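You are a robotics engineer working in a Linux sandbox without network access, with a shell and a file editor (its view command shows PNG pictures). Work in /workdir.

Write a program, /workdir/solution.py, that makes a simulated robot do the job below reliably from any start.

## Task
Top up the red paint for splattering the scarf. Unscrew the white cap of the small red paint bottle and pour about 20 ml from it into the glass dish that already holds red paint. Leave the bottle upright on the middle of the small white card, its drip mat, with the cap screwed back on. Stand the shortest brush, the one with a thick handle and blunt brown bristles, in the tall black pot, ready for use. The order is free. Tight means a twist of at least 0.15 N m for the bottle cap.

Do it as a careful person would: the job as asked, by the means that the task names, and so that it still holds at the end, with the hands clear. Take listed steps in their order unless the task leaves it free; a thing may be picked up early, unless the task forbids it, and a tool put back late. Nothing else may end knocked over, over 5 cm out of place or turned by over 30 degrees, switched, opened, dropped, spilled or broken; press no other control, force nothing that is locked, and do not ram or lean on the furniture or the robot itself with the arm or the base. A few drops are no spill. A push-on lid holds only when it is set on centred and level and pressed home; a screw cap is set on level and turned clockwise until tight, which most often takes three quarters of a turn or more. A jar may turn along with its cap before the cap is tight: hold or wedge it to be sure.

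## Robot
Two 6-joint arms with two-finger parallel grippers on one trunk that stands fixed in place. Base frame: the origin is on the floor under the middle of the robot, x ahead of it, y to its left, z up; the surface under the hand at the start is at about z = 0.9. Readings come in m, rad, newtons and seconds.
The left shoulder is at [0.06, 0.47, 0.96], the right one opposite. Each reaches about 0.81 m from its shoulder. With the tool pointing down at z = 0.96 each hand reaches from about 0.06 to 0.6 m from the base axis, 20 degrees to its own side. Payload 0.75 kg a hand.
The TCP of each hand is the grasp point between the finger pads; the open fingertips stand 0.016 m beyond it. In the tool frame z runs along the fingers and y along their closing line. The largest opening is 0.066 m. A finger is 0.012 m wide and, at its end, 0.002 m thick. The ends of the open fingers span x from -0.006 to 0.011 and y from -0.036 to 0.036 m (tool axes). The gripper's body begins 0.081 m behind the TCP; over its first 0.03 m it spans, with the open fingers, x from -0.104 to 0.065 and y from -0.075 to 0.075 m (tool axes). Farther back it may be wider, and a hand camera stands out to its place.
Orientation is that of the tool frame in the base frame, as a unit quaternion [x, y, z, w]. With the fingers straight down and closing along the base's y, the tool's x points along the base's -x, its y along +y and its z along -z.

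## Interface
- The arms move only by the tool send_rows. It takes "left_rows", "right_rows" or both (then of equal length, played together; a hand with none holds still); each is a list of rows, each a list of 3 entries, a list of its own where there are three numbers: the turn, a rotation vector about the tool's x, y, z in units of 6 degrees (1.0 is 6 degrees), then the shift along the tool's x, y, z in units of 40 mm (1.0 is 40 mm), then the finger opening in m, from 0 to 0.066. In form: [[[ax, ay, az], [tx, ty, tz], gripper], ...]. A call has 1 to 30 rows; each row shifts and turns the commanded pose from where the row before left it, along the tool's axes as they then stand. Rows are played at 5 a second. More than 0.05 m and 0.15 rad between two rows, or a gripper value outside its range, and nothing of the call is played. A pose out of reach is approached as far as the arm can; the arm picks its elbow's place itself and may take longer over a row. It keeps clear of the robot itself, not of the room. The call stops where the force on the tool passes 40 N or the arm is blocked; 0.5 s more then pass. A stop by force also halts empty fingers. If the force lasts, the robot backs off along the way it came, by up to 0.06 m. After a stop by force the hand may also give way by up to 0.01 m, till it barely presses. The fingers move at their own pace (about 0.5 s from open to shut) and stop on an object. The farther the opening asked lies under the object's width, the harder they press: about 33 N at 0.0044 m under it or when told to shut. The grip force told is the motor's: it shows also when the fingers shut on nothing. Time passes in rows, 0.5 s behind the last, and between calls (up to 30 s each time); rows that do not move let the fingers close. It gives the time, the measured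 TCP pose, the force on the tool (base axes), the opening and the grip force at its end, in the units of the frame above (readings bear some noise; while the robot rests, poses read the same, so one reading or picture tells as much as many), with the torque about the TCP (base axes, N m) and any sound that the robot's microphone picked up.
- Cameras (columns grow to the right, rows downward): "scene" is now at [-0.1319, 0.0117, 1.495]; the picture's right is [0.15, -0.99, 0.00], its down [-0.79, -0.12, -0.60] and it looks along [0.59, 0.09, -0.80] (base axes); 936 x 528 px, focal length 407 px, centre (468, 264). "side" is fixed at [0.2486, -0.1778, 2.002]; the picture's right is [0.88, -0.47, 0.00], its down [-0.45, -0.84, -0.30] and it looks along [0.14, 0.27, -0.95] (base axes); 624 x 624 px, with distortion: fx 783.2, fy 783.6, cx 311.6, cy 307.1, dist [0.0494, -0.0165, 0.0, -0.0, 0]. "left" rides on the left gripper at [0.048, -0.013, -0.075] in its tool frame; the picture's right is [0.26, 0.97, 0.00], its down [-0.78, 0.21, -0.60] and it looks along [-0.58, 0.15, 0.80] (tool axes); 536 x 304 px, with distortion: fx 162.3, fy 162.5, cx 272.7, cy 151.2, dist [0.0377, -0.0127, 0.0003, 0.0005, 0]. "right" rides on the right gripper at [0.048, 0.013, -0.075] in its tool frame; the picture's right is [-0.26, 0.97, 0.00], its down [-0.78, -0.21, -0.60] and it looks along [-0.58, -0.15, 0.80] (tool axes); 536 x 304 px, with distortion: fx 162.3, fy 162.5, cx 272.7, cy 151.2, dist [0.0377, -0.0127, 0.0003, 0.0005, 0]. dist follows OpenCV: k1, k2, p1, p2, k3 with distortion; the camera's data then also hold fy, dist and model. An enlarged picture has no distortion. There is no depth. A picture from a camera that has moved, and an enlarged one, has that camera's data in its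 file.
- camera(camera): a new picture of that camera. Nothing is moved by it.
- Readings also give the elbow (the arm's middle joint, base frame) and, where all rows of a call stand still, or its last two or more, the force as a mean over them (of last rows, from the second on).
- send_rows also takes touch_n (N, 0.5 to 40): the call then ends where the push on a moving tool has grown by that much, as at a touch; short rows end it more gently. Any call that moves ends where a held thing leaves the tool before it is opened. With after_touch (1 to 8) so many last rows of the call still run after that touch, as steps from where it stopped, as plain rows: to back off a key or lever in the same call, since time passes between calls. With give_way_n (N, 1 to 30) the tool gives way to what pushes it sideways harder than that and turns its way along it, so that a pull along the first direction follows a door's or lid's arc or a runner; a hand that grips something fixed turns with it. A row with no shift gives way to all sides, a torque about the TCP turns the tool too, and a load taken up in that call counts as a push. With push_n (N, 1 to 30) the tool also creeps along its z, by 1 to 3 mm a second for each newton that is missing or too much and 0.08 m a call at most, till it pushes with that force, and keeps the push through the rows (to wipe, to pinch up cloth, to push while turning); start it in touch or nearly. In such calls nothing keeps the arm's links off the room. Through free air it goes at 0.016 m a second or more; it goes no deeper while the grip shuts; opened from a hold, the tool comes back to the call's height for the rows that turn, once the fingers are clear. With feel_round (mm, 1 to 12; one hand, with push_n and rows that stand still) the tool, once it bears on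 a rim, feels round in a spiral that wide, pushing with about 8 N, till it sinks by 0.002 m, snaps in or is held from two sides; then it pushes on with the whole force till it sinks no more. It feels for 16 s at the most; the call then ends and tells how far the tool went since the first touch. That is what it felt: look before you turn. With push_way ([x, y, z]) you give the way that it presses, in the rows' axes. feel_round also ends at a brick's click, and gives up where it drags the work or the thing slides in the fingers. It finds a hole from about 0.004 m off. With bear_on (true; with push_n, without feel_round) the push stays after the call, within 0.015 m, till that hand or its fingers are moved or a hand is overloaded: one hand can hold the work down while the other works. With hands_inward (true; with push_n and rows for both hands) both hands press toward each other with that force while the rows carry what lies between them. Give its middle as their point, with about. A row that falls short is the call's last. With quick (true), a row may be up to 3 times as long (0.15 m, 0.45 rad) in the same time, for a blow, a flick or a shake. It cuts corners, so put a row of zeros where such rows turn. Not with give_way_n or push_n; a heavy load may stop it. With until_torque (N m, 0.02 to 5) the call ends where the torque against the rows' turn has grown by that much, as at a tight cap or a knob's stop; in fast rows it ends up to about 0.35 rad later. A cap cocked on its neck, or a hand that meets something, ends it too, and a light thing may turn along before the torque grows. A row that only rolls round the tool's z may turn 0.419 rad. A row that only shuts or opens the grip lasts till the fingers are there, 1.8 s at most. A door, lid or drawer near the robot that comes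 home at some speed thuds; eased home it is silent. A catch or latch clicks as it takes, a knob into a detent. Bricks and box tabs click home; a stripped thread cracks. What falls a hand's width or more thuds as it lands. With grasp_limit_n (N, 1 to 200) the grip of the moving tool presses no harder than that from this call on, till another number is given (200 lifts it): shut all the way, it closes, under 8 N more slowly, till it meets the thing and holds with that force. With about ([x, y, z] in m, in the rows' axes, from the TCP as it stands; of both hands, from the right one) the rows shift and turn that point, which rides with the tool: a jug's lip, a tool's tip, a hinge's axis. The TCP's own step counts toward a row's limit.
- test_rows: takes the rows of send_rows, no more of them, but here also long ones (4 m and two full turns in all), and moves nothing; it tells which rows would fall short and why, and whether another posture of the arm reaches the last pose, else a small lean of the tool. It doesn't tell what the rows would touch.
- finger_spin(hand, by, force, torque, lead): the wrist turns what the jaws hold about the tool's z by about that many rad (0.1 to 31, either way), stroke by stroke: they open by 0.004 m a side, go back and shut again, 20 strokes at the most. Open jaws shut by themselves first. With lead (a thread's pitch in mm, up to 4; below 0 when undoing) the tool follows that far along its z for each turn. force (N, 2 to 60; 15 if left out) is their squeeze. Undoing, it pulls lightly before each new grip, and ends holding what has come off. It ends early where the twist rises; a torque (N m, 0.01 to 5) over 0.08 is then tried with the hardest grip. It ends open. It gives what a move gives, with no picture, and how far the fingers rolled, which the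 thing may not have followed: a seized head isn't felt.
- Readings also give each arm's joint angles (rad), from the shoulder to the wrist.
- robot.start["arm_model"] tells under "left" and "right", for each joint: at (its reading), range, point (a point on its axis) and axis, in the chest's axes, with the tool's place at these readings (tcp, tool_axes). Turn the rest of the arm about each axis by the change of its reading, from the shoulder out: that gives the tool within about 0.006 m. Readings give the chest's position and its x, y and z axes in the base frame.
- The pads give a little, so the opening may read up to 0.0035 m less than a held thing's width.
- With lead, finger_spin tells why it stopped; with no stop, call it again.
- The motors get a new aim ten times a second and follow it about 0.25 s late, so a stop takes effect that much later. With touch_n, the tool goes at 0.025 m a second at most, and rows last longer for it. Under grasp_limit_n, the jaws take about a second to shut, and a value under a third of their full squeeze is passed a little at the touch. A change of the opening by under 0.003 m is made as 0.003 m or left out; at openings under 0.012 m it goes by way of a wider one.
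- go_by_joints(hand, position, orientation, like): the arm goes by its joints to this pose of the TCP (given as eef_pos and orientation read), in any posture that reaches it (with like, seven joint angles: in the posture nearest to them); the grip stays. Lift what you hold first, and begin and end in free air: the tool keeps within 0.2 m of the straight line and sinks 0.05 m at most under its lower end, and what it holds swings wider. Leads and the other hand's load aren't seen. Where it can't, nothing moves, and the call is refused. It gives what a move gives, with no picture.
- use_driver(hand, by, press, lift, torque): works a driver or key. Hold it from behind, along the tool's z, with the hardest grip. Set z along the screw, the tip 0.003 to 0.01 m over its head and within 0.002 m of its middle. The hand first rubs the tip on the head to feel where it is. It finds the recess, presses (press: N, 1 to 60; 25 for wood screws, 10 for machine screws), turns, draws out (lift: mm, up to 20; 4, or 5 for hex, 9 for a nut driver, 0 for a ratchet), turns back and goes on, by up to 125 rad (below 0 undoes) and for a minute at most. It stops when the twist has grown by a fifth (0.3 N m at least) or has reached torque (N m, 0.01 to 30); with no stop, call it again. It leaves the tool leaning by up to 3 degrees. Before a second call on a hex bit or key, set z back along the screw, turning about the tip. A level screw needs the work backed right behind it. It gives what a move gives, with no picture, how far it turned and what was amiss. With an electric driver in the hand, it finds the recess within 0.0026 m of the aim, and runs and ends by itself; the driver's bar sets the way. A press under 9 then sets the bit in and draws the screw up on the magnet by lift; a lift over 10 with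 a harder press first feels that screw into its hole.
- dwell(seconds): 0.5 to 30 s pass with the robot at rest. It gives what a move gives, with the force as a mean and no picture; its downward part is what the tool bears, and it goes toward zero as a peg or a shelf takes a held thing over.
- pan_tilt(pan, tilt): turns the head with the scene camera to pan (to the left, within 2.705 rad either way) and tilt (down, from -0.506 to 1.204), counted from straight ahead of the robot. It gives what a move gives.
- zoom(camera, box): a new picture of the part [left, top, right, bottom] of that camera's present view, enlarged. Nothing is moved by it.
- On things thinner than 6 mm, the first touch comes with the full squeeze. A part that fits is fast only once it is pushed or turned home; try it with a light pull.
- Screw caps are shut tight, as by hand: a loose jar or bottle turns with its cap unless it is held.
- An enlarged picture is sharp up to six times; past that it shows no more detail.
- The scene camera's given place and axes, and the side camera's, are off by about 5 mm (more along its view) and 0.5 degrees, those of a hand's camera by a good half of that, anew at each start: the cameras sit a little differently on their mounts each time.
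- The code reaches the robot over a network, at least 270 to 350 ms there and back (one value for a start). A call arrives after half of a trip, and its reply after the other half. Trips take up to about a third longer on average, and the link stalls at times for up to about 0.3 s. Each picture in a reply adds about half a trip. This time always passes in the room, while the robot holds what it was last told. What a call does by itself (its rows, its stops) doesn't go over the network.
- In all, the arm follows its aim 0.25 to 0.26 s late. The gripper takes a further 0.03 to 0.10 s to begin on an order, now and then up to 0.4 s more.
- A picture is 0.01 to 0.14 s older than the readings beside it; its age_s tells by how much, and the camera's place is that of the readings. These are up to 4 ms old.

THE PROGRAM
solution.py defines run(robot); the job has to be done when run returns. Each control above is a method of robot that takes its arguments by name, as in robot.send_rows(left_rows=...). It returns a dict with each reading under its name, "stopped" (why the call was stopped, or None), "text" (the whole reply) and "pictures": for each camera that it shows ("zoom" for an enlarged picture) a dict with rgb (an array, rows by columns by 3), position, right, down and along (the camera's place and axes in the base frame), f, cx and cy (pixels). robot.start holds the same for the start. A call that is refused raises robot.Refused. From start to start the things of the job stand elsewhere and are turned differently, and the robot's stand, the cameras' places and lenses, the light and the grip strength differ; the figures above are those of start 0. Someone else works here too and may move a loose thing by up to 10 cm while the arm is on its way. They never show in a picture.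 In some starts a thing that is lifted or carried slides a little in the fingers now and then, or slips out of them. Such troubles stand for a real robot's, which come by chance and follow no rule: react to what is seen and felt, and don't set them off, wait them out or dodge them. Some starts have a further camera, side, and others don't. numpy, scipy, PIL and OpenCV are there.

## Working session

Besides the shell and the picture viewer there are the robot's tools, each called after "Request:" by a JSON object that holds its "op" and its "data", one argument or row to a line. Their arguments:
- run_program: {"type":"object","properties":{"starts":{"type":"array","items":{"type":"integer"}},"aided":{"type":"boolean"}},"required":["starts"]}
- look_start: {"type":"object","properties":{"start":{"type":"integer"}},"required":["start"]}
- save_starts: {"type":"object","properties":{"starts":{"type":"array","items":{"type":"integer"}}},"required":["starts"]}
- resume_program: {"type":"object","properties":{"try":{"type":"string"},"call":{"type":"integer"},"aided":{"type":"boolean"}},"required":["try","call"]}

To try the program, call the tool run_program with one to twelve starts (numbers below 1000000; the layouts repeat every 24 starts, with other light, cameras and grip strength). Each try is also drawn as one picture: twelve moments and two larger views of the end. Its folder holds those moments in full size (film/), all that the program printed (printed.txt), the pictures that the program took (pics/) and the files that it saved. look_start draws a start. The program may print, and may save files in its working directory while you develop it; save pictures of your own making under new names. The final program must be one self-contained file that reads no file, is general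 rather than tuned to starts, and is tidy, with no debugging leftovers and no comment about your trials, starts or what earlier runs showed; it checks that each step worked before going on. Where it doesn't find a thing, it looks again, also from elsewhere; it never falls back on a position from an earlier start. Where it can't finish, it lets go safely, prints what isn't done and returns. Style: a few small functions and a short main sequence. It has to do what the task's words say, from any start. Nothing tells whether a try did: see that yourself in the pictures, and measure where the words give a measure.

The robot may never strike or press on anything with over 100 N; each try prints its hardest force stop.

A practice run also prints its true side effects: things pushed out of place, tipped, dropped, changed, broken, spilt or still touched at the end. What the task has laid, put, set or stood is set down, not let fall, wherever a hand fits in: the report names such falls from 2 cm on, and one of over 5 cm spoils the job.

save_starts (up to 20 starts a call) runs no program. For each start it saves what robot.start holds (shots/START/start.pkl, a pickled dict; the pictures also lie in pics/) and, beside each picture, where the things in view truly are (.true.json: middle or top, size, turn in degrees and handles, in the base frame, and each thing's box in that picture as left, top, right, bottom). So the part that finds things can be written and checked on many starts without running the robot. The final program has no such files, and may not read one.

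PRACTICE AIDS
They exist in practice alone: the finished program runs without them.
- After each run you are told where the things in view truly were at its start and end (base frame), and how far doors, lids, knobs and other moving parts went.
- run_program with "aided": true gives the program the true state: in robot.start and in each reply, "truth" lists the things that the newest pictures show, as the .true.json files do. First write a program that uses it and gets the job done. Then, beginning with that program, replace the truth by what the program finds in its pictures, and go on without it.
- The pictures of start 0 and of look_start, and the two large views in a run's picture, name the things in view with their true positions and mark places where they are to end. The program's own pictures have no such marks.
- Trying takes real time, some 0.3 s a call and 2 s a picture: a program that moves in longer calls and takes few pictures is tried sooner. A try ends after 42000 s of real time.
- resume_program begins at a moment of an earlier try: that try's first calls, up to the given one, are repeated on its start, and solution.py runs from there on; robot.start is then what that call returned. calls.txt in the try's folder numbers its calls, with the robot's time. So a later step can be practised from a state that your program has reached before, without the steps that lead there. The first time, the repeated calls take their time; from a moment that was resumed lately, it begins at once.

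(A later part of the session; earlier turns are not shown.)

```bash
cd /workdir; cat src/a_geometry.py src/b_vision.py
```

```text
"""Stand the stencil brush in the pot, pour 20 ml of red paint into its dish, and leave the bottle shut on its card.

The things are found by their colours and outlines, and serve to calibrate the cameras and the arms. The left hand
holds and tilts the bottle while the right one works the cap, and the amount poured is read from the level in the dish.
"""
from contextlib import closing, suppress
from copy import copy
from itertools import product

import cv2
import numpy as np
from scipy.spatial.distance import cdist
from scipy.spatial.transform import Rotation

# ---------------------------------------------------------------- geometry

MM = 0.001
DEG = np.pi / 180
TABLE = 0.9
UP = np.array([0.0, 0.0, 1.0])


def first_item(plan):
    return plan[0]


def unit(v):
    return v / np.linalg.norm(v, axis=-1, keepdims=True)


def shift(x=0.0, y=0.0, z=0.0):
    T = np.eye(4)
    T[:3, 3] = x, y, z
    return T


def turn(axis, angle):
    """Rotation about the x (0), y (1) or z (2) axis as a 4 x 4 pose."""
    T, i, j = np.eye(4), (axis + 1) % 3, (axis + 2) % 3
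    T[i, i] = T[j, j] = np.cos(angle)
    T[j, i] = np.sin(angle)
    T[i, j] = -T[j, i]
    return T


def motion(v):
    """Pose from a shift and a rotation vector."""
    T = shift(*v[:3])
    T[:3, :3] = cv2.Rodrigues(np.asarray(v[3:6], float))[0]
    return T


def twist(T):
    """Shift and rotation vector of a pose."""
    return np.r_[T[:3, 3], Rotation.from_matrix(T[:3, :3]).as_rotvec()]


def inv(T):
    out = np.eye(4)
    out[:3, :3] = T[:3, :3].T
    out[:3, 3] = -T[:3, 3] @ T[:3, :3]
    return out


def apply(T, points):
    return points @ T[:3, :3].T + T[:3, 3]


def angle_between(a, b):
    return np.arccos(np.clip(unit(a) @ unit(b), -1, 1))


def apart(A, B):
    """The distance between two poses, seen from above."""
    return np.linalg.norm(A[:2, 3] - B[:2, 3])


def between(A, B, step, turn_step):
    """Poses on the straight way from A (left out) to B."""
    v = twist(inv(A) @ B)
    n = int(max(1, np.ceil(np.linalg.norm(v[:3]) / step), np.ceil(np.linalg.norm(v[3:]) / turn_step)))
    return [A @ motion(v * (i + 1) / n) for i in range(n)]


def above(T, height):
    return shift(z=height) @ T


def behind(T, distance):
    return T @ shift(z=-distance)


def upright(T, place):
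    """The pose stood upright at a place, without turning it about the vertical."""
    return shift(*place[:3, 3]) @ turn(2, np.arctan2(T[1, 0] - T[0, 1], T[0, 0] + T[1, 1]))


def grid(xs, ys, zs):
    """All combinations of the coordinates, given in mm."""
    return np.stack(np.meshgrid(xs, ys, zs), -1).reshape(-1, 3) * MM


def circle(radius, z, n=12):
    a = np.arange(n) * 2 * np.pi / n
    return np.stack([radius * np.cos(a), radius * np.sin(a), z + 0 * a], 1) * MM


def arc(radius, z):
    """Points on the side of a circle that faces -x."""
    return circle(radius, z, 14)[5:10]


def balls(points, radius):
    return np.c_[points, np.full(len(points), radius * MM)]


def carry(T, spheres):
    return np.c_[apply(T, spheres[:, :3]), spheres[:, 3]]


def lowest(spheres):
    return (spheres[:, 2] - spheres[:, 3]).min()


def gaps(spheres, cylinders):
    """Distances between balls and upright cylinders (x, y, radius, top)."""
    side = np.linalg.norm(spheres[:, None, :2] - cylinders[:, :2], axis=2) - cylinders[:, 2]
    over = spheres[:, 2:3] - cylinders[:, 3]
    return np.where((side > 0) & (over > 0), np.hypot(side, over), np.maximum(side, over)) - spheres[:, 3:]


def ball_gap(a, b):
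    return (cdist(a[:, :3], b[:, :3]) - a[:, 3:] - b[:, 3]).min()


# ---------------------------------------------------------------- kinematics

SIGN = {"left": -1, "right": 1}
UPPER_ARM, FOREARM, HAND, ELBOW_OFFSET = 0.3059, 0.3, 0.1998, 0.1966
JOINT_LOW = np.array([-3.054, -1.815, 0.035, -3.054, -1.833, -3.054])
JOINT_HIGH = np.array([3.054, 1.222, 3.106, 3.054, 2.199, 3.054])
LINK_TO_TOOL = turn(1, np.pi / 2)


def shoulder(hand):
    return np.array([0.06, -0.47 * SIGN[hand], 0.96])


def tool_pose(point, heading, pitch, roll=0.0):
    """TCP at the point, the fingers pointing along the heading and down by the pitch."""
    return shift(*point) @ turn(2, heading) @ turn(1, pitch) @ turn(0, roll) @ LINK_TO_TOOL


def bearing(hand, point):
    d = point[:2] - shoulder(hand)[:2]
    return np.arctan2(d[1], d[0])


def links(hand, q):
    """Elbow and wrist points and the tool's pose for six joint angles."""
    s = SIGN[hand]
    base = shift(*shoulder(hand)) @ turn(2, s * q[0])
    elbow = base @ turn(1, q[1] + ELBOW_OFFSET) @ shift(z=UPPER_ARM)
    wrist = elbow @ turn(1, q[2] - ELBOW_OFFSET - np.pi / 2) @ shift(FOREARM)
    tool = wrist @ turn(0, s * q[3]) @ turn(1, q[4]) @ turn(0, s * q[5]) @ shift(HAND) @ LINK_TO_TOOL
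    return elbow[:3, 3], wrist[:3, 3], tool


def postures(hand, T, offsets):
    """The readings of the joints, elbow up, that put the tool at T when they lie short of the truth by the offsets."""
    w = T[:3, 3] - HAND * T[:3, 2] - shoulder(hand)
    d = np.linalg.norm(w)
    if not 0.1 < d < UPPER_ARM + FOREARM:
        return []
    yaw, lean = np.arctan2(w[1], w[0]), np.arctan2(np.hypot(w[0], w[1]), w[2])
    upper = lean - np.arccos((UPPER_ARM**2 + d * d - FOREARM**2) / (2 * UPPER_ARM * d)) - ELBOW_OFFSET
    fore = lean + np.arccos((FOREARM**2 + d * d - UPPER_ARM**2) / (2 * FOREARM * d))
    W = (turn(2, yaw) @ turn(1, fore - np.pi / 2)).T @ T @ LINK_TO_TOOL.T
    s, bend = SIGN[hand], np.arccos(np.clip(W[0, 0], -1, 1))
    found = [np.array([s * yaw, upper, fore - upper, s * np.arctan2(f * W[1, 0], -f * W[2, 0]), f * bend,
                       s * np.arctan2(f * W[0, 1], f * W[0, 2])]) for f in (1, -1)]
    found = [(q - offsets + np.pi) % (2 * np.pi) - np.pi for q in found]
    return [q for q in found if (q > JOINT_LOW).all() and (q < JOINT_HIGH).all()]


# ---------------------------------------------------------------- pictures

class View:
    """A picture without distortion, with the pose that its camera was read to have."""

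    def __init__(self, picture):
        rgb, self.f = picture["rgb"], picture["f"]
        self.centre = np.array([picture["cx"], picture["cy"]]) - 0.5
        if "dist" in picture:
            lens = np.array([[self.f, 0, self.centre[0]], [0, picture["fy"], self.centre[1]], [0, 0, 1]])
            self.f, self.centre = 2 * self.f, 2 * self.centre
            ideal = np.array([[self.f, 0, self.centre[0]], [0, self.f, self.centre[1]], [0, 0, 1]])
            size = 2 * rgb.shape[1], 2 * rgb.shape[0]
            maps = cv2.initUndistortRectifyMap(lens, picture["dist"], None, ideal, size, cv2.CV_32FC1)
            rgb = cv2.remap(rgb, *maps, cv2.INTER_CUBIC, borderMode=cv2.BORDER_REPLICATE)
        self.rgb = rgb
        self.size = np.array(rgb.shape[1::-1])
        self.lab = cv2.GaussianBlur(cv2.cvtColor(rgb, cv2.COLOR_RGB2LAB).astype(np.float32), (0, 0), 1.1)
        u, _, v = np.linalg.svd(np.stack([picture["right"], picture["down"], picture["along"]], 1))
        self.read = shift(*picture["position"])
        self.read[:3, :3] = u @ v
        self.pose = self.read
        self.blockers = np.zeros((0, 4))

    def pixels(self, points):
        """Where points given in the camera's frame show."""
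        return self.centre + self.f * points[..., :2] / np.maximum(points[..., 2:], 1e-3)

    def project(self, points):
        return self.pixels(apply(inv(self.pose), points))

    def inside(self, pixels, border=4):
        return ((pixels > border) & (pixels < self.size - 1 - border)).all(-1)

    def hidden(self, points):
        """Which points, given in the camera's frame, lie behind one of the blocking balls."""
        centres, radii = self.blockers[:, :3], self.blockers[:, 3]
        along = unit(points) @ centres.T
        near = (centres ** 2).sum(1) - along ** 2 < radii ** 2
        return (near & (along > 0) & (along < np.linalg.norm(points, axis=1)[:, None])).any(1)


def sample(image, pixels):
    """The image's values at an array of pixels of any shape."""
    flat = pixels.reshape(-1, 2).astype(np.float32)
    padded = np.resize(flat, (-(-len(flat) // 1024), 1024, 2))
    values = cv2.remap(image, padded, None, cv2.INTER_LINEAR, borderMode=cv2.BORDER_REPLICATE)
    return values.reshape(-1, *image.shape[2:])[:len(flat)].reshape(*pixels.shape[:-1], *image.shape[2:])


# ---------------------------------------------------------------- outlines and their fit to edges

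def segment(a, b, gap):
    """Points along an edge, each with the edge's direction."""
    a, b = np.array(a, float), np.array(b, float)
    t = np.linspace(0.05, 0.95, max(3, int(np.linalg.norm(b - a) / gap)))[:, None]
    return np.hstack([a + (b - a) * t, np.tile(unit(b - a), (len(t), 1))])


def polygon(corners, gap):
    edges = np.vstack([segment(a, b, gap) for a, b in zip(corners, np.roll(corners, 1, 0))])
    return lambda eye: edges


def revolved(walls, rings, gap):
    """Outline of a body of revolution about z, in mm.

    A wall is (r0, z0, r1, z1). A ring is (r, z, face): its near half always shows, and its far half
    from above where face is 1 or from below where it is -1.
    """
    def outline(eye):
        eye, parts = eye / MM, []
        towards, distance = np.arctan2(eye[1], eye[0]), max(np.hypot(eye[0], eye[1]), 1e-6)
        for r0, z0, r1, z1 in walls:
            grazing = (r0 + (r1 - r0) / (z1 - z0) * (eye[2] - z0)) / distance
            if abs(grazing) < 0.95:
                for a in towards + np.arccos(grazing) * np.array([1, -1]):
                    c, s = np.cos(a), np.sin(a)
                    parts.append(segment([r0 * c, r0 * s, z0], [r1 * c, r1 * s, z1], gap))
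        for r, z, face in rings:
            a = np.arange(0, 2 * np.pi, gap / r)
            a = a[(distance * np.cos(a - towards) > r) | (face * (eye[2] - z) > 0)]
            parts.append(np.stack([r * np.cos(a), r * np.sin(a), z + 0 * a, -np.sin(a), np.cos(a), 0 * a], 1))
        return np.vstack(parts) * [MM, MM, MM, 1, 1, 1]
    return outline


def placed(outline, T):
    """The outline of a thing that is fixed at T in another frame."""
    def moved(eye):
        edges = outline(apply(inv(T), eye))
        return np.hstack([apply(T, edges[:, :3]), edges[:, 3:] @ T[:3, :3].T])
    return moved


def expected_edges(view, outline, T):
    """The visible outline of a thing at T in the camera's frame: its points, their pixels and normals."""
    edges = outline(inv(T)[:3, 3])
    points = apply(T, edges[:, :3])
    pixels = view.pixels(points)
    along = view.pixels(points + 1e-4 * edges[:, 3:] @ T[:3, :3].T) - pixels + 1e-12
    keep = (points[:, 2] > 0.02) & view.inside(pixels) & ~view.hidden(points)
    return edges[keep, :3], pixels[keep], unit(along[keep])[:, ::-1] * [1, -1]


def best_overlay(view, pixels, normals, reach, roll, scatter):
    """The pixels shifted by up to reach and turned by up to roll so that they lie on the most edges.

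    A shift that is unlikely by its covariance, the scatter, has to earn that by more edges.
    """
    gradient = np.dstack([cv2.Sobel(view.lab, -1, 1, 0), cv2.Sobel(view.lab, -1, 0, 1)]) / 8
    steps = np.arange(-int(reach / 2), int(reach / 2) + 1) * 2
    moves = np.stack(np.meshgrid(steps, steps), -1).reshape(-1, 1, 2)
    cost = 0.02 * (moves @ np.linalg.inv(scatter) * moves).sum((1, 2))
    few = slice(None, None, 1 + len(pixels) // 120)
    middle, best = pixels.mean(0), (-1, pixels)
    turns = int(roll * np.linalg.norm(pixels - middle, axis=1).max() / 4)
    for angle in np.linspace(-roll, roll, 2 * turns + 1) if turns else [0]:
        turned = (pixels - middle) @ turn(2, angle)[:2, :2].T + middle
        at = np.clip(np.round(turned[few] + moves).astype(int), 0, view.size - 1)
        g = gradient[at[..., 1], at[..., 0]]
        across = np.linalg.norm(g[..., :3] * normals[few, :1] + g[..., 3:] * normals[few, 1:], axis=-1)
        score = (across / (across + 4)).mean(1) - cost
        if score.max() > best[0]:
            best = score.max(), turned + moves[score.argmax()]
    return best[1]


def nearest_edges(view, pixels, normals, reach):
    """The marked edge near each pixel along its normal, and whether there is one."""
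    steps = np.arange(-reach - 1, reach + 1.01, 0.5)
    line = sample(view.lab, pixels[:, None] + steps[:, None] * normals[:, None])
    g, steps = np.linalg.norm(line[:, 2:] - line[:, :-2], axis=-1), steps[2:-2]
    a, b, c = g[:, :-2], g[:, 1:-1], g[:, 2:]
    merit = ((b >= a) & (b >= c) & (b > 1.5)) * np.sqrt(b) * np.exp(-(steps / reach) ** 2)
    pick = np.arange(len(g)), merit.argmax(1)
    a, b, c = a[pick], b[pick], c[pick]
    offset = steps[pick[1]] + np.clip(0.25 * (a - c) / np.minimum(a - 2 * b + c, -1e-6), -0.25, 0.25)
    return pixels + offset[:, None] * normals, merit[pick] > 0


def solve(matches, x, spread, noise):
    """Robust least squares: a match is (view, place, points, pixels, normals), x has a prior around zero."""
    def misses(x):
        return np.concatenate([[0]] + [((view.pixels(apply(place(x), points)) - pixels) * normals).sum(1)
                                       for view, place, points, pixels, normals in matches if len(points)])
    r = misses(x)
    J = np.stack([(misses(x + 1e-3 * s) - r) / 1e-3 for s in np.diag(spread)], 1) / noise
    r, z, dz = r / noise, x / spread, np.zeros(len(x))
    for _ in range(8):
        weighted = J.T / (1 + (r + J @ dz) ** 2) / 4
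        dz = -np.linalg.solve(weighted @ J + np.eye(len(x)), weighted @ r + z)
    return x + dz * spread


def overlay_matches(sightings, x, spread, reach, roll):
    """Matches that pull the sightings of one view, as a whole, to where they fit the picture best."""
    view = sightings[0][0]
    found = [expected_edges(view, outline, place(x)) for _, outline, place in sightings]
    pixels, normals = (np.vstack([f[k] for f in found]) for k in (1, 2))
    if len(pixels) < 10:
        return []
    middles = [view.pixels(apply(sightings[0][2](x + dx), found[0][0].mean(0))) for dx in [0, *np.diag(spread)]]
    steps = np.array(middles[1:]) - middles[0]
    moved = best_overlay(view, pixels, normals, reach, roll, steps.T @ steps + 9 * np.eye(2))
    moved = np.split(moved, np.cumsum([len(f[0]) for f in found]))
    return [(view, s[2], f[0], m, f[2]) for s, f, m in zip(sightings, found, moved)]


def edge_matches(sightings, x, reach):
    """For each (view, outline, place(x)) the match of its outline with the picture's edges within reach."""
    matches = []
    for view, outline, place in sightings:
        points, pixels, normals = expected_edges(view, outline, place(x))
        edges, ok = nearest_edges(view, pixels, normals, reach) if len(points) else (pixels, slice(0))
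        matches.append((view, place, points[ok], edges[ok], normals[ok]))
    return matches


def refine(sightings, x, spread, reaches=(10, 6, 4, 2.5, 2)):
    """Fit x so that the sightings lie on the pictures' edges."""
    for reach in reaches:
        x = solve(edge_matches(sightings, x, reach), x, spread, reach / 4)
    return x


def support(sightings, x):
    """The share of the expected outline that lies on edges."""
    hits = [np.zeros(0, bool)]
    for view, outline, place in sightings:
        _, pixels, normals = expected_edges(view, outline, place(x))
        if len(pixels):
            edges, ok = nearest_edges(view, pixels, normals, 3)
            hits.append(ok & (np.linalg.norm(edges - pixels, axis=1) < 1.5))
    hits = np.concatenate(hits)
    return hits.sum() / max(len(hits), 30)
```

```bash
cd /workdir; cat src/c_things.py src/d_arm.py
```

```text
# ---------------------------------------------------------------- the things and how they are recognised

# A thing's frame is on the table under it; one that lies has its x along its axis.
BRUSH_AXIS = shift(z=7 * MM) @ turn(1, np.pi / 2)
FALLEN_AXIS = shift(-49 * MM, 0, 17.2 * MM) @ turn(1, np.pi / 2)
GUISES = {"bottle": {"bottle": 1, "open bottle": 1, "fallen bottle": 0.72}}
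OUTLINES = {
    "card": polygon(grid([63.5, -63.5], [44.45, -44.45], 0.7)[[0, 1, 3, 2]], 5 * MM),
    "table edge": lambda eye: np.vstack([segment([0, -0.3, z], [0, 0.3, z], 5 * MM) for z in (0, -0.036)]),
    "pot": revolved([(37.9, 20, 39.8, 120)], [(39.9, 124.1, 1)], 6),
    "dish": revolved([], [(34.2, 35.5, 1)], 5),
    "bottle": revolved([(17.2, 5, 17.2, 65), (15.4, 79, 15.4, 96)],
                       [(15.3, 76.9, 0), (15.1, 98.1, 1), (17, 65.6, 0), (16.1, 1, -1)], 4),
    "open bottle": revolved([(17, 5, 17, 65), (10.2, 78, 10.2, 93)],
                            [(10.2, 94.3, 1), (16.9, 65.6, 0), (16.4, 1, 0)], 3),
    "cap": revolved([(15.4, 2, 15.4, 19)], [(15.3, 0, -1), (15.1, 21.2, 1)], 2.5),
    "brush": placed(revolved([(3.7, -72, 7, -8), (7, -3, 6.3, 20), (6.3, 22, 6.8, 50), (7.2, 54, 7.8, 72)],
                             [(7.5, 73, 1), (3, -73.5, -1), (6.3, 20, 0), (7, 52, 0)], 2.5), BRUSH_AXIS),
}
OUTLINES["fallen bottle"] = placed(OUTLINES["bottle"], FALLEN_AXIS)
BOTTLE_BALLS = np.vstack([balls(circle(12, 5, 8), 5), balls(grid(0, 0, [18, 34, 50, 62]), 17.5), balls(grid(0, 0, 85), 13)])
SHAPES = {
    "bottle": BOTTLE_BALLS,
    "open bottle": BOTTLE_BALLS,
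    "fallen bottle": carry(FALLEN_AXIS, BOTTLE_BALLS),
    "cap": balls(circle(8, 8, 6), 8),
    "brush": np.vstack([balls(grid(np.linspace(-70, -30, 6), 0, 7), 5), balls(grid(np.linspace(-20, 66, 9), 0, 7), 7.5)]),
}
RED_BOTTLE = [("red", 0.9, np.vstack([arc(16.9, 67.5), arc(15.5, 72)])), ("red", 0.25, np.vstack([arc(17, z) for z in (7, 13, 28)])),
              ("red", 0, grid(0, [-21, 21], [5, 25, 45, 67]))]
BRUSH_HANDLE = grid([-69, -60, -50, -40, -30, -20, -10, 0, 15, 35, 46], 0, 9)


def upper_side(radius, *heights):
    """Points round the fallen bottle's axis that face upwards."""
    return apply(FALLEN_AXIS, np.vstack([arc(radius, z) for z in heights]))


# A probe is a colour, the share of its points that should have it, and these points.
PROBES = {
    "card": [("white", 1, grid([-59, -51, -20, 20, 51, 59], [-40, -32, 0, 32, 40], 0)),
             ("white", 0, np.vstack([grid([-45, 0, 45], [-58, -50, 50, 58], 0), grid([-77, -69, 69, 77], [-34, 0, 34], 0)]))],
    "table edge": [("bare", 1, grid([-12, 5, 25], [-300, -150, 0, 150, 300], 0)),
                   ("bare", 0, grid([-4, -25], [-300, -150, 0, 150, 300], -36))],
    "pot": [("dark", 1, grid(0, [-30, -10, 10, 30], [10, 50, 90])), ("dark", 1, circle(28, 124)),
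            ("dark", 0, np.vstack([grid(0, [-52, 52], [20, 70, 120]), grid([-54], [-15, 15], 0)]))],
    "dish": [("red", 1, circle(23, 20)), ("red", 1, circle(8, 20, 4)), ("red", 0, circle(44, 20))],
    "bottle": RED_BOTTLE + [("white", 0.9, grid(0, [-9, 0, 9], [86, 98])), ("red", 0, np.vstack([arc(15.4, 80), arc(15.4, 88)]))],
    "fallen bottle": [("red", 0.8, upper_side(16.9, 3)), ("white", 0.8, upper_side(15.4, 85, 94)), ("red", 0, upper_side(15.4, 85, 94)),
                      ("bare", 0, upper_side(10, 20, 35, 50, 65)), ("red", 0, grid([-40, -20, 0, 20], [-24, 24], 17))],
    "open bottle": RED_BOTTLE + [("red", 0.9, np.vstack([arc(10, 82), arc(10, 91)])), ("red", 0, grid(0, [-15, 15], [84, 92]))],
    "cap": [("white", 1, circle(11, 21)), ("new", 0.6, circle(13, 12)), ("new", 0, circle(34, 5))],
    "brush": [("ridge", 0.9, BRUSH_HANDLE), ("white", 0.9, BRUSH_HANDLE), ("red", 0, BRUSH_HANDLE), ("white", 0, grid([60, 70], 0, 9)),
              ("ridge", 0, grid([-84], 0, 0)), ("ridge", 0, grid([-60, -30, 0, 30], [-13, 13], 4))],
}
YAWS = {"table edge": np.arange(-15, 16) * DEG, "card": np.arange(-90, 90, 6) * DEG,
        "brush": np.arange(-180, 180, 5) * DEG, "fallen bottle": np.arange(-180, 180, 8) * DEG}
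WORK_AREA = grid(np.arange(180, 760, 4), np.arange(-450, 450, 4), TABLE / MM)


def ramp(value, low, high):
    return np.clip((value - low) / (high - low), 0, 1)


def redness(view, points):
    """How red the picture is at these points."""
    light = np.log(sample(view.rgb, view.project(points)) + 6.0)
    return ramp(light[..., 0] - light[..., 1], 0.45, 0.95)


def changes(view, earlier):
    """How much each pixel differs from what an earlier picture showed at that spot of the table."""
    corners = grid([300, 600], [-200, 200], TABLE / MM)
    warp = cv2.getPerspectiveTransform(*(v.project(corners).astype(np.float32) for v in (earlier, view)))
    difference = view.lab - cv2.warpPerspective(earlier.lab, warp, tuple(view.size), borderMode=cv2.BORDER_REPLICATE)
    return ramp(np.linalg.norm(difference - np.median(difference, (0, 1)), axis=2), 7, 16)


def colour_maps(view, earlier=None):
    """How red, white, dark or like the bare table each pixel is, whether on a narrow bright ridge, and how new.

    With no earlier picture, white counts as new.
    """
    light = np.log(cv2.GaussianBlur(view.rgb, (0, 0), 0.8).astype(np.float32) + 6)
    pixels = view.project(WORK_AREA[::7])
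    tone = light - np.median(sample(light, pixels[view.inside(pixels)]), 0)
    r, g, b = np.moveaxis(tone, 2, 0)
    red, white = ramp(r - g, 0.3, 0.7), ramp(b, 0.25, 0.5) * ramp(g, 0.05, 0.25)
    bare = ramp(-abs(r - b), -0.25, -0.12) * ramp(-abs(g), -0.45, -0.25)
    ridge = cv2.morphologyEx(view.lab[..., 0], cv2.MORPH_TOPHAT, cv2.getStructuringElement(cv2.MORPH_ELLIPSE, (19, 19)))
    return {"red": red, "white": white, "bare": bare, "dark": ramp(-r, 0.5, 0.8) * (1 - red), "ridge": ramp(ridge, 8, 20),
            "new": changes(view, earlier) * (1 - bare) if earlier else white}


def likeness(view, maps, name, places, yaw=None):
    """How well the colours on and around each of the places fit a thing. With no yaw, its x points away from the camera."""
    x = unit((places - view.pose[:3, 3]) * [1, 1, 0]) if yaw is None else turn(2, yaw)[:3, 0] + 0 * places
    axes, score = np.stack([x, np.cross(UP, x), UP + 0 * x], 1), 1
    for colour, share, points in PROBES[name]:
        seen = sample(maps[colour], view.project(places[:, None] + points @ axes)).mean(1)
        score = score * (np.minimum(seen / share, 0.9 + 0.1 * seen) if share else 1 - 0.8 * seen)
    return score


def candidates(view, maps, name, places, count=12):
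    """The likeliest poses of a thing at any of the places by its colours, each with its score."""
    places = places[view.inside(view.project(places))]
    if name in YAWS:
        places = places[sample(cv2.dilate(maps[PROBES[name][0][0]], np.ones((31, 31))), view.project(places)) > 0.3]
    if not len(places):
        return []
    scores = np.array([likeness(view, maps, name, places, yaw) for yaw in YAWS.get(name, [None])]) * (1 - 0.02 * abs(places[:, 1]))
    yaws, found = YAWS.get(name, np.zeros(1)), []
    for _ in range(count):
        k, i = np.unravel_index(scores.argmax(), scores.shape)
        found.append((scores[k, i], shift(*places[i]) @ turn(2, yaws[k])))
        scores[np.ix_(np.cos(yaws - yaws[k]) > -0.5, np.linalg.norm(places - places[i], axis=1) < 0.02)] = 0
    return found
# ---------------------------------------------------------------- the arms

OPEN = 0.066
NOTHING = np.zeros((0, 4))
FINGER_TAPER = 0.35
# Fingers that read less than this on the bottle have its neck, and it has slid down so far.
NECK_OPENING, NECK_SLIDE = 0.021, 0.046
FRICTION = np.array([0.0025, 0.015, 0.008, 0.003, 0.0035, 0.003])


class Trouble(Exception):
    """A step did not work out."""


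def finger_balls():
    """One finger, on the +y side of a shut gripper, as balls in the tool's frame."""
    parts = []
    for z in (13.5, 10.5, 7, 3, -1.5, -7, -13, -20, -29, -39, -51, -64):
        low, high, inner, radius = (np.interp(-z, [-16, 42, 58], v)
                                    for v in ([-3, -24, -29], [11, 29, 29], [0, 4, 5], [2, 12, 13]))
        parts.append(balls(grid(np.linspace(low + radius, high - radius, 4), inner + radius, z), radius))
    return np.vstack(parts)


FINGER = finger_balls()
GRIPPER_BODY = np.vstack([
    balls(grid([-7, 7], np.linspace(-63, 63, 9), -90), 17),
    balls(grid([-98, -74], [-12, 12], [-107, -125]), 16),
    balls(grid([-50, -30], 0, -124), 20),
    balls(grid([30, 53], [-13, 13], -87), 15),
    balls(grid(0, 0, [-135, -165, -200]), 38)])


def hand_balls(opening):
    finger = FINGER + [0, opening / 2, 0, 0]
    return np.vstack([finger, finger * [1, -1, 1, 1], GRIPPER_BODY])


class Arm:
    """One arm. Its joints q are as read; its poses are true ones, as far as its error is known.

    While it holds the bottle from the side, stand and taken are its pose and the bottle's place in it at the grasp.
    """

    def __init__(self, robot, hand):
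        self.robot, self.hand, self.twin = robot, hand, None
        self.error = np.zeros(15)
        self.grip = self.wide = OPEN
        self.holds, self.in_hand, self.width = None, np.eye(4), OPEN
        self.stand, self.taken = None, None
        self.take_in(robot.start, np.delete(robot.start[hand + "_joint angles"], 2))

    def take_in(self, reply, aimed=None):
        """Take in a reply's readings. The lag is how far friction holds the joints behind their aim."""
        if self.stand is not None:
            self.feel_bottle(reply[self.hand + "_opening"])
        q = np.delete(reply[self.hand + "_joint angles"], 2)
        self.lag = np.clip((self.q + self.lag if aimed is None else aimed) - q, -FRICTION, FRICTION)
        self.q, self.opening = q, reply[self.hand + "_opening"]
        self.read = shift(*reply[self.hand + "_eef_pos"])
        self.read[:3, :3] = Rotation.from_quat(reply[self.hand + "_orientation"]).as_matrix()
        self.torque = -self.read[:3, 2] @ reply[self.hand + "_moment"]

    def feel_bottle(self, opening):
        """The fingers stand in a V, so they close further as a bottle held from the side creeps towards the palm."""
        if opening < NECK_OPENING:
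            self.in_hand = self.taken @ shift(z=-NECK_SLIDE)
        else:
            self.in_hand = shift(z=(opening - self.opening) / FINGER_TAPER) @ self.in_hand

    def note(self, reply, aimed=None):
        self.take_in(reply, aimed)
        self.twin.take_in(reply)
        if reply["stopped"]:
            self.lag = np.zeros(6)
        return reply["stopped"]

    def wait(self, seconds=0.5):
        self.note(self.robot.dwell(seconds=seconds))

    def pose_at(self, q):
        return shift(*self.error[6:9]) @ links(self.hand, q + self.error[:6])[2]

    @property
    def pose(self):
        return self.pose_at(self.q) @ inv(links(self.hand, self.q)[2]) @ self.read

    @property
    def thing(self):
        """The pose of what the hand holds."""
        return self.pose @ self.in_hand

    def tool_for(self, pose):
        return pose @ inv(self.in_hand)

    def camera_pose(self, q, read, error):
        """Where the hand's camera truly is, given its read pose, joint offsets, base shift and mount error."""
        true = shift(*error[6:9]) @ links(self.hand, q + error[:6])[2]
        return true @ inv(links(self.hand, q)[2]) @ read @ motion(error[9:])

    def postures(self, T):
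        return postures(self.hand, shift(*-self.error[6:9]) @ T, self.error[:6])

    def follow(self, poses, q=None):
        """Joint angles along the poses, without a jump, or None."""
        path = [self.q if q is None else q]
        for T in poses:
            near = [q for q in self.postures(T) if abs(q - path[-1]).max() < 0.6]
            if not near:
                return None
            path.append(near[0])
        return path[1:]

    def balls(self, q=None, opening=None, loaded=True):
        """The hand, its load and the forearm as balls (x, y, z, radius)."""
        elbow, wrist, T = links(self.hand, (self.q if q is None else q) + self.error[:6])
        load = carry(self.in_hand, SHAPES[self.holds]) if self.holds and loaded else NOTHING
        hand = np.vstack([hand_balls(opening or self.opening), load])
        return np.vstack([carry(T, hand), balls(np.linspace(wrist, elbow, 7)[1:], 40)]) + np.r_[self.error[6:9], 0]

    def send(self, steps, aimed=None, **options):
        """Play steps (shift and rotation vector) as rows. Gives the reason if they were stopped."""
        rows = [[(v[3:] / (6 * DEG)).tolist(), (v[:3] / 0.04).tolist(), self.grip] for v in steps]
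        return self.note(self.robot.send_rows(**{self.hand + "_rows": rows}, **options), aimed)

    def play(self, path, boost=1.0):
        """Go through the joint angles, a row each, aiming ahead of them by the joints' friction."""
        for first in range(0, len(path), 30):
            steps, q, lag = [], self.q, self.lag
            aim = links(self.hand, q + lag)[2]
            part = path[first:first + 30]
            for i, goal in enumerate(part):
                ahead = part[min(i + 2, len(part) - 1)] - q
                lag = lag + boost * np.clip(abs(ahead) / 0.002 - 0.5, 0, 1) * (FRICTION * np.sign(ahead) - lag)
                q, v = goal, twist(inv(aim) @ links(self.hand, goal + lag)[2])
                steps.append(v / max(1, np.linalg.norm(v[:3]) / 0.049, np.linalg.norm(v[3:]) / 0.149))
                aim = aim @ motion(steps[-1])
            stopped = self.send(steps, q + lag)
            if stopped:
                raise Trouble(f"the {self.hand} arm was stopped ({stopped})")

    def trace(self, poses):
        path = self.follow(poses)
        if path is None:
            raise Trouble(f"the {self.hand} arm cannot follow its way")
        self.play(path)

    def line(self, goal, step=0.01, tolerance=0.005):
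        """Move straight to a pose, close in on it, and take back the aim so that the joints do not creep on."""
        self.trace(between(self.pose, goal, step, 6 * step))
        for slack in np.array([0, 0, 0, 0.3, 0.6, 0.9, 1.2, 1.5]) * MM:
            miss = twist(inv(self.pose) @ goal)
            if max(np.linalg.norm(miss[:3]), np.linalg.norm(miss[3:]) / 8) < tolerance + slack:
                break
            self.play(self.follow([goal]) or [], boost=0.7)
        self.send([twist(inv(links(self.hand, self.q + self.lag)[2]) @ links(self.hand, self.q)[2])], self.q)
        log("line", self.hand, (self.pose[:3, 3] - goal[:3, 3]) / MM)  #D

    def sink(self, goal, step=0.0025, press=0.009):
        """Lower the tool in short steps, steering with the wrist, till it is at the goal or something holds it up.

        That shows in how far it trails its aim: by press near the goal, and by more where it is still high.
        """
        def nudge(v):
            aimed = self.follow([self.pose_at(self.q + self.lag) @ motion(v)])
            if not aimed:
                raise Trouble(f"the {self.hand} hand cannot go down")
            return self.send([v], aimed[0])
        self.trace([above(self.pose, -1.5 * MM)])
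        height, trail, stopped = (self.pose - goal)[2, 3], 0, None
        while height > 0 and trail < press + max(0, height - 0.008) and not stopped:
            miss = (inv(self.pose) @ above(goal, height))[:3, 3]
            aside = 0.7 * miss / max(1, np.linalg.norm(miss) / 0.004)
            stopped = nudge(np.r_[aside - step * self.pose[2, :3], np.cross(UP, aside) / HAND])
            before, height = height, (self.pose - goal)[2, 3]
            trail = max(0, trail + step - (before - height))
            TRAIL.append((self.pose - goal)[:3, 3] / MM)  #D
        if trail > 0.003 and not stopped:
            nudge(np.r_[(trail - 0.003) * self.pose[2, :3], 0, 0, 0])
        log("sink", self.hand, trail / MM, twist(inv(goal) @ self.pose)[3:] / DEG, trail_text())  #D

    def roll(self, end, pitch=0.0, rate=0.1, **options):
        """Roll the tool towards this reading of its last joint, along a thread, by one call's worth at most."""
        angle = np.clip(end - self.q[5], -30 * rate, 30 * rate)
        count = min(30, int(abs(angle) / rate) + 1)
        step = np.array([0, 0, pitch / (2 * np.pi), 0, 0, 1]) * SIGN[self.hand] * angle / count
        return self.send([step] * count, **options)

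    def open(self, opening=None):
        """Open the fingers, by default as wide as they were last."""
        self.grip = self.wide = opening or self.wide
        self.holds = self.stand = None
        self.send(np.zeros((2, 6)))

    def shut(self, force=200):
        self.grip = 0.0
        self.send(np.zeros((2, 6)), grasp_limit_n=force)
        self.width = self.opening

    def check_hold(self):
        """Make sure that the shut fingers still have between them what they were shut on."""
        if self.grip or self.opening < max(self.width / 2, 0.004):
            self.holds = self.stand = None
            raise Trouble(f"the {self.hand} hand holds nothing")
```

```bash
cd /workdir; cat src/e_cell.py
```

```text
# ---------------------------------------------------------------- the work place

CYLINDERS = {"pot": (0.041, 0.126), "dish": (0.035, 0.037), "bottle": (0.018, 0.1), "cap": (0.016, 0.022)}
LYING = {"brush": 0.007, "fallen bottle": 0.0172}
LANDMARKS = ("card", "pot", "dish", "bottle")
CLUTTER_HEIGHT, FARTHEST = 0.17, 0.46
HEAD_SPREAD = np.array([0.005, 0.005, 0.008, 0.012, 0.012, 0.012])
ARM_SPREAD = np.r_[np.array([1, 0.5, 0.5, 2.5, 2, 3]) * DEG, np.array([6, 3, 3, 2, 2, 3.5]) * MM, [0.25 * DEG] * 3]


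class Cell:
    """The robot and what it knows about the table."""

    def __init__(self, robot):
        self.robot, self.rng = robot, np.random.default_rng(1)
        self.left, self.right = self.arms = Arm(robot, "left"), Arm(robot, "right")
        self.left.twin, self.right.twin = self.right, self.left
        self.head = np.zeros(6)
        self.places, self.shapes, self.clutter = {"table edge": shift(0.15, 0, TABLE)}, {}, NOTHING
        self.camera, self.earlier, self.loose = None, None, ["table edge", *LANDMARKS, "brush"]
        self.spot, self.first_level, self.tilt, self.amiss = None, None, 70 * DEG, None

    def looks(self, name):
        """The name of the shape that a thing has just now."""
        return self.shapes.get(name, name)

    def aim_head(self, pan=0.0, tilt=0.75):
        self.robot.pan_tilt(pan=pan, tilt=tilt)
        self.camera = View(self.robot.camera(camera="scene")["pictures"]["scene"])

    def block(self, view):
        view.blockers = carry(inv(view.pose), np.vstack([arm.balls(loaded=False) for arm in self.arms])) + [0, 0, 0, 2 * MM]
        return view

    def zoom(self, point, radius):
        """An enlarged scene picture of what lies within the radius of a point."""
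        self.camera.pose = self.camera.read @ motion(self.head)
        middle = self.camera.project(np.array(point, float))
        half = self.camera.f * radius / np.linalg.norm(point - self.camera.pose[:3, 3])
        half = np.minimum(max(half, 45) * np.array([1.77, 1]), self.camera.size / 2)
        middle = np.clip(middle, half, self.camera.size - half)
        box = np.r_[middle - half, middle + half].round().astype(int).tolist()
        view = View(self.robot.zoom(camera="scene", box=box)["pictures"]["zoom"])
        view.pose = view.read @ motion(self.head)
        return self.block(view)

    def overview(self):
        return self.zoom([0.47, -0.03, TABLE], 0.33)

    def snapshot(self, arm):
        """A picture from a hand's camera."""
        arm.wait()
        view = View(self.robot.camera(camera=arm.hand)["pictures"][arm.hand])
        view.pose = arm.camera_pose(arm.q, view.read, arm.error)
        self.block(view)
        view.blockers = view.blockers[view.blockers[:, 2] > view.blockers[:, 3] + 5 * MM]
        return view

    def inset(self, points):
        """How far points lie inside the table's edge."""
        return apply(inv(self.places["table edge"]), points)[..., 0]

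    def near_edge(self, inset, y):
        edge = self.places["table edge"]
        return shift(*(edge @ shift(inset, y - edge[1, 3]))[:3, 3])

    def obstacles(self, without=()):
        """The table and the things on it as upright cylinders."""
        found = [[*(self.places["table edge"] @ shift(100))[:2, 3], 100, TABLE - 0.02 * ("table" in without)]]
        for name, place in self.places.items():
            if name not in without and self.looks(name) in LYING:
                found.extend([x, y, r + 2 * MM, z + r] for x, y, z, r in carry(place, SHAPES[self.looks(name)]))
            elif name not in without and name in CYLINDERS:
                found.append([*place[:2, 3], CYLINDERS[name][0], TABLE + CYLINDERS[name][1]])
            if name == "pot" and "brush" not in self.loose:
                found.append([*place[:2, 3], 0.05, TABLE + 0.15])
        return np.vstack([found, NOTHING if "clutter" in without else self.clutter])

    def room(self, arm, without=(), **shape):
        """A function that tells the arm's clearance from everything else at given joint angles."""
        cylinders, others = self.obstacles(without), arm.twin.balls()

        def clearance(q):
            spheres = arm.balls(q, **shape)
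            return min(gaps(spheres, cylinders).min(), ball_gap(spheres, others))
        return clearance

    def exposure(self, arm, path):
        """The length of a way, counted manifold where it takes a load high or near the table's edge."""
        if not arm.holds:
            return len(path)
        load = np.array([apply(arm.pose_at(q) @ arm.in_hand, SHAPES[arm.holds][:, :3].mean(0)) for q in path])
        return (1 + ((load[:, 2] - TABLE) / 0.1) ** 2 * (1 + np.maximum(0.15 - self.inset(load), 0) / 0.03)).sum()

    def route(self, arm, goal, without=(), margin=0.025):
        """Joint angles, a row apart, on a free way to the goal: direct, or the least exposed of some by raised postures."""
        clearance = self.room(arm, without)

        def leg(a, b):
            n = int(np.ceil(max(abs(b - a) @ [0.7, 0.7, 0.45, 0.15, 0.2, 0] / 0.04, abs(b - a).sum() / 0.13, 1)))
            return list(np.linspace(a, b, n + 1)[1:])

        def raised(q):
            return q + self.rng.uniform(0.3, 1.2) * self.rng.normal([0, -0.2, -0.1, 0, 0, 0], [0.15, 0.25, 0.25, 0.3, 0.3, 0.3])
        ends = [(arm.pose_at(q)[:3, 3], clearance(q)) for q in (arm.q, goal)]

        def free(q):
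            point = arm.pose_at(q)[:3, 3]
            need = min(margin, *(max(gap, 0) * 0.8 + 0.1 * np.linalg.norm(point - end) - 2 * MM for end, gap in ends))
            return (q > JOINT_LOW).all() and (q < JOINT_HIGH).all() and q[2] > 0.4 and point[0] > 0.1 and clearance(q) > need
        best, least = None, np.inf
        for attempt in range(600):
            vias = [[], [raised((arm.q + goal) / 2)], [raised(arm.q), raised(goal)]][attempt and 1 + attempt % 2]
            stops = [arm.q, *vias, goal]
            path = [q for a, b in zip(stops, stops[1:]) for q in leg(a, b)]
            if self.exposure(arm, path) < least and all(free(q) for q in vias + path[::4] + path):
                best, least = path, self.exposure(arm, path)
            if best and (attempt == 0 or attempt > (400 if arm.holds else 40)):
                break
        if not best:
            raise Trouble(f"the {arm.hand} arm finds no free way")
        return best

    def travel(self, arm, goal, without=()):
        """Take the arm to the joint angles through free air."""
        arm.play(self.route(arm, goal, without))

    def park(self, *arms):
        for arm in arms or self.arms:
            goal = min(arm.postures(tool_pose([0.25, -0.5 * SIGN[arm.hand], 1.16], 0, np.pi / 2)), key=lambda q: abs(q[3]))
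            if abs(goal - arm.q).max() > 0.15:
                self.travel(arm, goal)


# ---------------------------------------------------------------- finding things

def fit_poses(views, things, reach):
    """Fit things, each (outline, guess, spread, pivot), to pictures of which the first has the trusted camera.

    Gives their poses and the edges' support for each.
    """
    n = len(things)
    spread = np.concatenate([thing[2] for thing in things] + [[0.002] * 3 + [0.015] * 3] * (len(views) - 1))

    def pose(i, x):
        _, guess, _, pivot = things[i]
        return guess @ pivot @ motion(x[6 * i:]) @ inv(pivot)

    def camera(k, x):
        return views[k].pose @ motion(x[6 * (n + k - 1):]) if k else views[0].pose
    sightings = [(view, things[i][0], lambda x, i=i, k=k: inv(camera(k, x)) @ pose(i, x))
                 for i in range(n) for k, view in enumerate(views)]
    x, roll = np.zeros(len(spread)), min(max(spread[3:6]), 8 * DEG)
    for share in (1, 0.4):
        matches = [m for sighting in sightings for m in overlay_matches([sighting], x, spread, reach * share, roll * share)]
        x = refine(sightings, solve(matches, x, spread, 2), spread, (7, 4, 2.5, 2))
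    sketch(sightings, x)  #D
    return [pose(i, x) for i in range(n)], [support(sightings[i * len(views):][:len(views)], x) for i in range(n)]


def fit_on_table(view, name, guess, reach=40, doubt=(0.02, 0.02)):
    """The pose of a thing that rests on the table, from one picture, and the edges' support."""
    spread = [*doubt, 1e-6, 1e-6, 1e-6, 0.2 if name in YAWS else 1e-6]
    (pose,), (held,) = fit_poses([view], [(OUTLINES[name], guess, spread, np.eye(4))], reach)
    return pose, held


def close_up(cell, name, place):
    return cell.zoom(place[:3, 3] + UP * CYLINDERS.get(name, (0, 0))[1] / 2, 0.095)


def search(cell, view, maps, name, enlarge):
    """Note a thing's shape and place, if a picture shows it by its colours and its outline. Tells whether it does."""
    places = WORK_AREA[(cell.inset(WORK_AREA) > -0.02) & (cell.inset(WORK_AREA) < FARTHEST)]
    if name == "bottle" and "dish" in cell.places:
        places = places[np.linalg.norm(places - cell.places["dish"][:3, 3], axis=1) > 0.055]
    guesses = [(score * odds, shape, guess) for shape, odds in GUISES.get(name, {name: 1}).items()
               for score, guess in candidates(view, maps, shape, places)]
    best, seen, near = 0.33, None, view
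    for score, shape, guess in sorted(guesses, key=first_item, reverse=True):
        if score > best:
            if enlarge and (seen is None or apart(guess, seen) > 0.03):
                seen, near = guess, close_up(cell, name, guess)
            place, held = fit_on_table(near, shape, guess)
            yaw = np.arctan2(place[1, 0], place[0, 0]) if shape in YAWS else None
            AGAIN.append((shape, score, held, likeness(view, maps, shape, place[None, :3, 3], yaw)[0]))  #D
            if score * held > best and likeness(view, maps, shape, place[None, :3, 3], yaw)[0] > score / 4:
                best, cell.shapes[name], cell.places[name] = score * held, shape, place
    log("search", cell.looks(name), best, cell.places[name][:2, 3] if best > 0.33 else None, again())  #D
    return best > 0.33


def find_clutter(cell, view, maps):
    """Whatever else stands on the table, as tall thin cylinders."""
    known = [np.c_[np.tile([x, y], (5, 1)), np.linspace(TABLE, top, 5), [radius + 0.015] * 5]
             for x, y, radius, top in cell.obstacles(["clutter"])[1:]]
    view.blockers = np.vstack([view.blockers, carry(inv(view.pose), np.vstack(known))])
    points = apply(inv(view.pose), WORK_AREA)
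    odd = sample(np.maximum(maps["bare"], maps["white"]), view.pixels(points)) < 0.4
    odd &= view.inside(view.pixels(points)) & (cell.inset(WORK_AREA) > 0.02)
    odd[odd] = ~view.hidden(points[odd] * 1.1)
    odd = odd.reshape(-1, len(np.unique(WORK_AREA[:, 0]))).astype(np.uint8)
    odd = cv2.erode(odd, np.ones((4, 4), np.uint8))[::3, ::3] > 0
    spots = WORK_AREA.reshape(-1, len(np.unique(WORK_AREA[:, 0])), 3)[::3, ::3][odd]
    return np.c_[spots[:, :2], np.tile([0.012, TABLE + CLUTTER_HEIGHT], (len(spots), 1))]


def viewpoints(cell):
    """Pictures of the table, each with whether it can be enlarged: from the head, the head turned, and the free hands."""
    yield cell.overview(), True
    try:
        for pan, tilt in ((0.3, 0.9), (-0.3, 0.6)):
            cell.aim_head(pan, tilt)
            yield cell.overview(), True
    finally:
        cell.aim_head()
    for arm in cell.arms:
        if arm.grip:
            for q in arm.postures(tool_pose([0.38, -0.13 * SIGN[arm.hand], 1.17], 0, np.pi / 2, np.pi / 2 * SIGN[arm.hand]))[:1]:
                cell.travel(arm, q)
                view = cell.snapshot(arm)
                cell.park(arm)
                yield view, False


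def survey(cell, *names):
    """Find the things anew, from as many viewpoints as it takes."""
    missing, first = list(names), None
    with closing(viewpoints(cell)) as views:
        for view, enlarge in views:
            maps = colour_maps(view, None if first else cell.earlier)
            first = first or (view, maps)
            missing = [name for name in missing if not search(cell, view, maps, name, enlarge)]
            if not missing:
                return first
    raise Trouble(f"the {missing[0]} was not found")


def survey_all(cell):
    """With the arms out of the way, find everything on the table. A picture without a loose cap is kept for comparison."""
    cell.park()
    view, maps = survey(cell, *cell.loose)
    cell.clutter = find_clutter(cell, view, maps)
    if cell.looks("bottle") != "open bottle":
        cell.earlier = view


# ---------------------------------------------------------------- calibration

def lookouts(cell, arm, count):
    """Well spread postures high over the table from which the hand's camera sees the landmarks."""
    camera = View(cell.robot.start["pictures"][arm.hand])
    mount = inv(Arm(cell.robot, arm.hand).read) @ camera.read
    camera.blockers = carry(inv(mount), hand_balls(OPEN)[:2 * len(FINGER)]) + [0, 0, 0, 8 * MM]
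    marks = np.array([cell.places[name][:3, 3] for name in LANDMARKS])
    good, clearance = [], cell.room(arm)
    for _ in range(20000):
        point = cell.rng.uniform([0.2, -0.3, 1.06], [0.5, 0.3, 1.2])
        heading, pitch, roll = cell.rng.uniform([-0.7, 0.3, -3], [0.7, 1.7, 3])
        T = tool_pose(point, bearing(arm.hand, point) + heading, pitch, roll)
        seen = apply(inv(T @ mount), marks)
        shows = (seen[:, 2] > 0) & camera.inside(camera.pixels(seen), 60) & ~camera.hidden(seen)
        if shows[0] and shows.sum() >= 3 and seen[0, 2] < 0.33 and apply(T, GRIPPER_BODY[:, :3])[:, 2].min() > 1.08:
            good += [q for q in arm.postures(T) if q[4] > 0.25 and abs(q[3]) < 1.4 and q[2] > 0.9 and clearance(q) > 0.025]
        if len(good) >= 40:
            break
    good, chosen = np.array(good), []
    for _ in range(min(count, len(good))):
        spacing = cdist(good * [1, 1, 1, 1, 1, 0.5], np.array(chosen or [good.mean(0)]) * [1, 1, 1, 1, 1, 0.5]).min(1)
        chosen.append(good[spacing.argmax()])
    return sorted(chosen, key=lambda q: q[5])


def adjust(cell, zooms, shots):
    """Fit the errors of the head and the arms and the landmarks' places to all pictures at once."""
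    first = {name: 36 + 3 * i for i, name in enumerate(LANDMARKS)}
    spread = np.r_[HEAD_SPREAD, ARM_SPREAD, ARM_SPREAD, [0.05, 0.05, 0.1], [0.05, 0.05, 1e-6] * 3]
    x = np.r_[cell.head, cell.left.error, cell.right.error, np.zeros(12)]

    def place(name, x):
        dx, dy, yaw = x[first[name]:][:3]
        return cell.places[name] @ shift(dx, dy) @ turn(2, yaw)

    def sighting(view, name, camera):
        return view, OUTLINES[cell.looks(name)], lambda x: inv(camera(x)) @ place(name, x)
    sightings = [sighting(view, name, lambda x, view=view: view.read @ motion(x[:6])) for name, view in zooms.items()]
    matches = edge_matches(sightings, x, 4)
    for arm, q, view in shots:
        at = 6 + 15 * cell.arms.index(arm)
        rough = [sighting(view, name, lambda x, view=view: view.read @ motion(x[:6])) for name in zooms]
        seen = [sighting(view, name, lambda x, a=arm, q=q, view=view, at=at: a.camera_pose(q, view.read, x[at:at + 15]))
                for name in zooms]
        alone = [(view, outline, lambda y, pose=pose: pose(np.r_[y, x[6:]])) for _, outline, pose in rough]
        loose, y = np.array([0.008] * 3 + [0.04] * 3), np.zeros(6)
        y = solve(overlay_matches(alone, y, 3 * loose, 50, 7 * DEG), y, loose * [0.3, 0.3, 0.3, 1, 1, 1], 2)
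        y = refine(alone, y, loose)
        if support(alone, y) > 0.35:
            matches += [(view, s[2], *m[2:]) for s, m in zip(seen, edge_matches(alone, y, 3))]
            sightings += seen
    for noise in (10, 3, 1):
        x = solve(matches, x, spread, noise)
    x = refine(sightings, x, spread, (6, 4, 2.5, 2))
    cell.head, cell.left.error, cell.right.error = x[:6], x[6:21], x[21:36]
    fit = support(sightings, x)
    for name in zooms:
        cell.places[name] = place(name, x)
    return fit


def calibrate(cell):
    """Look at the landmarks with all cameras, giving the tall pot a wide berth while the arms' errors are unknown."""
    cell.clutter = np.vstack([cell.clutter, [*cell.places["pot"][:2, 3], 0.15, TABLE + 0.14]])
    zooms = {name: close_up(cell, name, cell.places[name]) for name in LANDMARKS}
    adjust(cell, zooms, [])
    shots = []
    for arm in cell.arms:
        for q in lookouts(cell, arm, 6):
            cell.travel(arm, q)
            view = cell.snapshot(arm)
            shots.append((arm, arm.q, view))
        cell.park(arm)
    return adjust(cell, zooms, shots)


def prepare(cell):
    """Find the things and calibrate the cameras and the arms on them, again if one was moved meanwhile."""
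    cell.park()
    cell.aim_head()
    survey_all(cell)
    fit = calibrate(cell)
    before = dict(cell.places)
    survey_all(cell)
    log("calibrated", fit, [apart(before[name], cell.places[name]) / MM for name in LANDMARKS])  #D
    if fit < 0.6 or max(apart(before[name], cell.places[name]) for name in LANDMARKS) > 0.005:
        raise Trouble("the calibration does not agree with the pictures")
```

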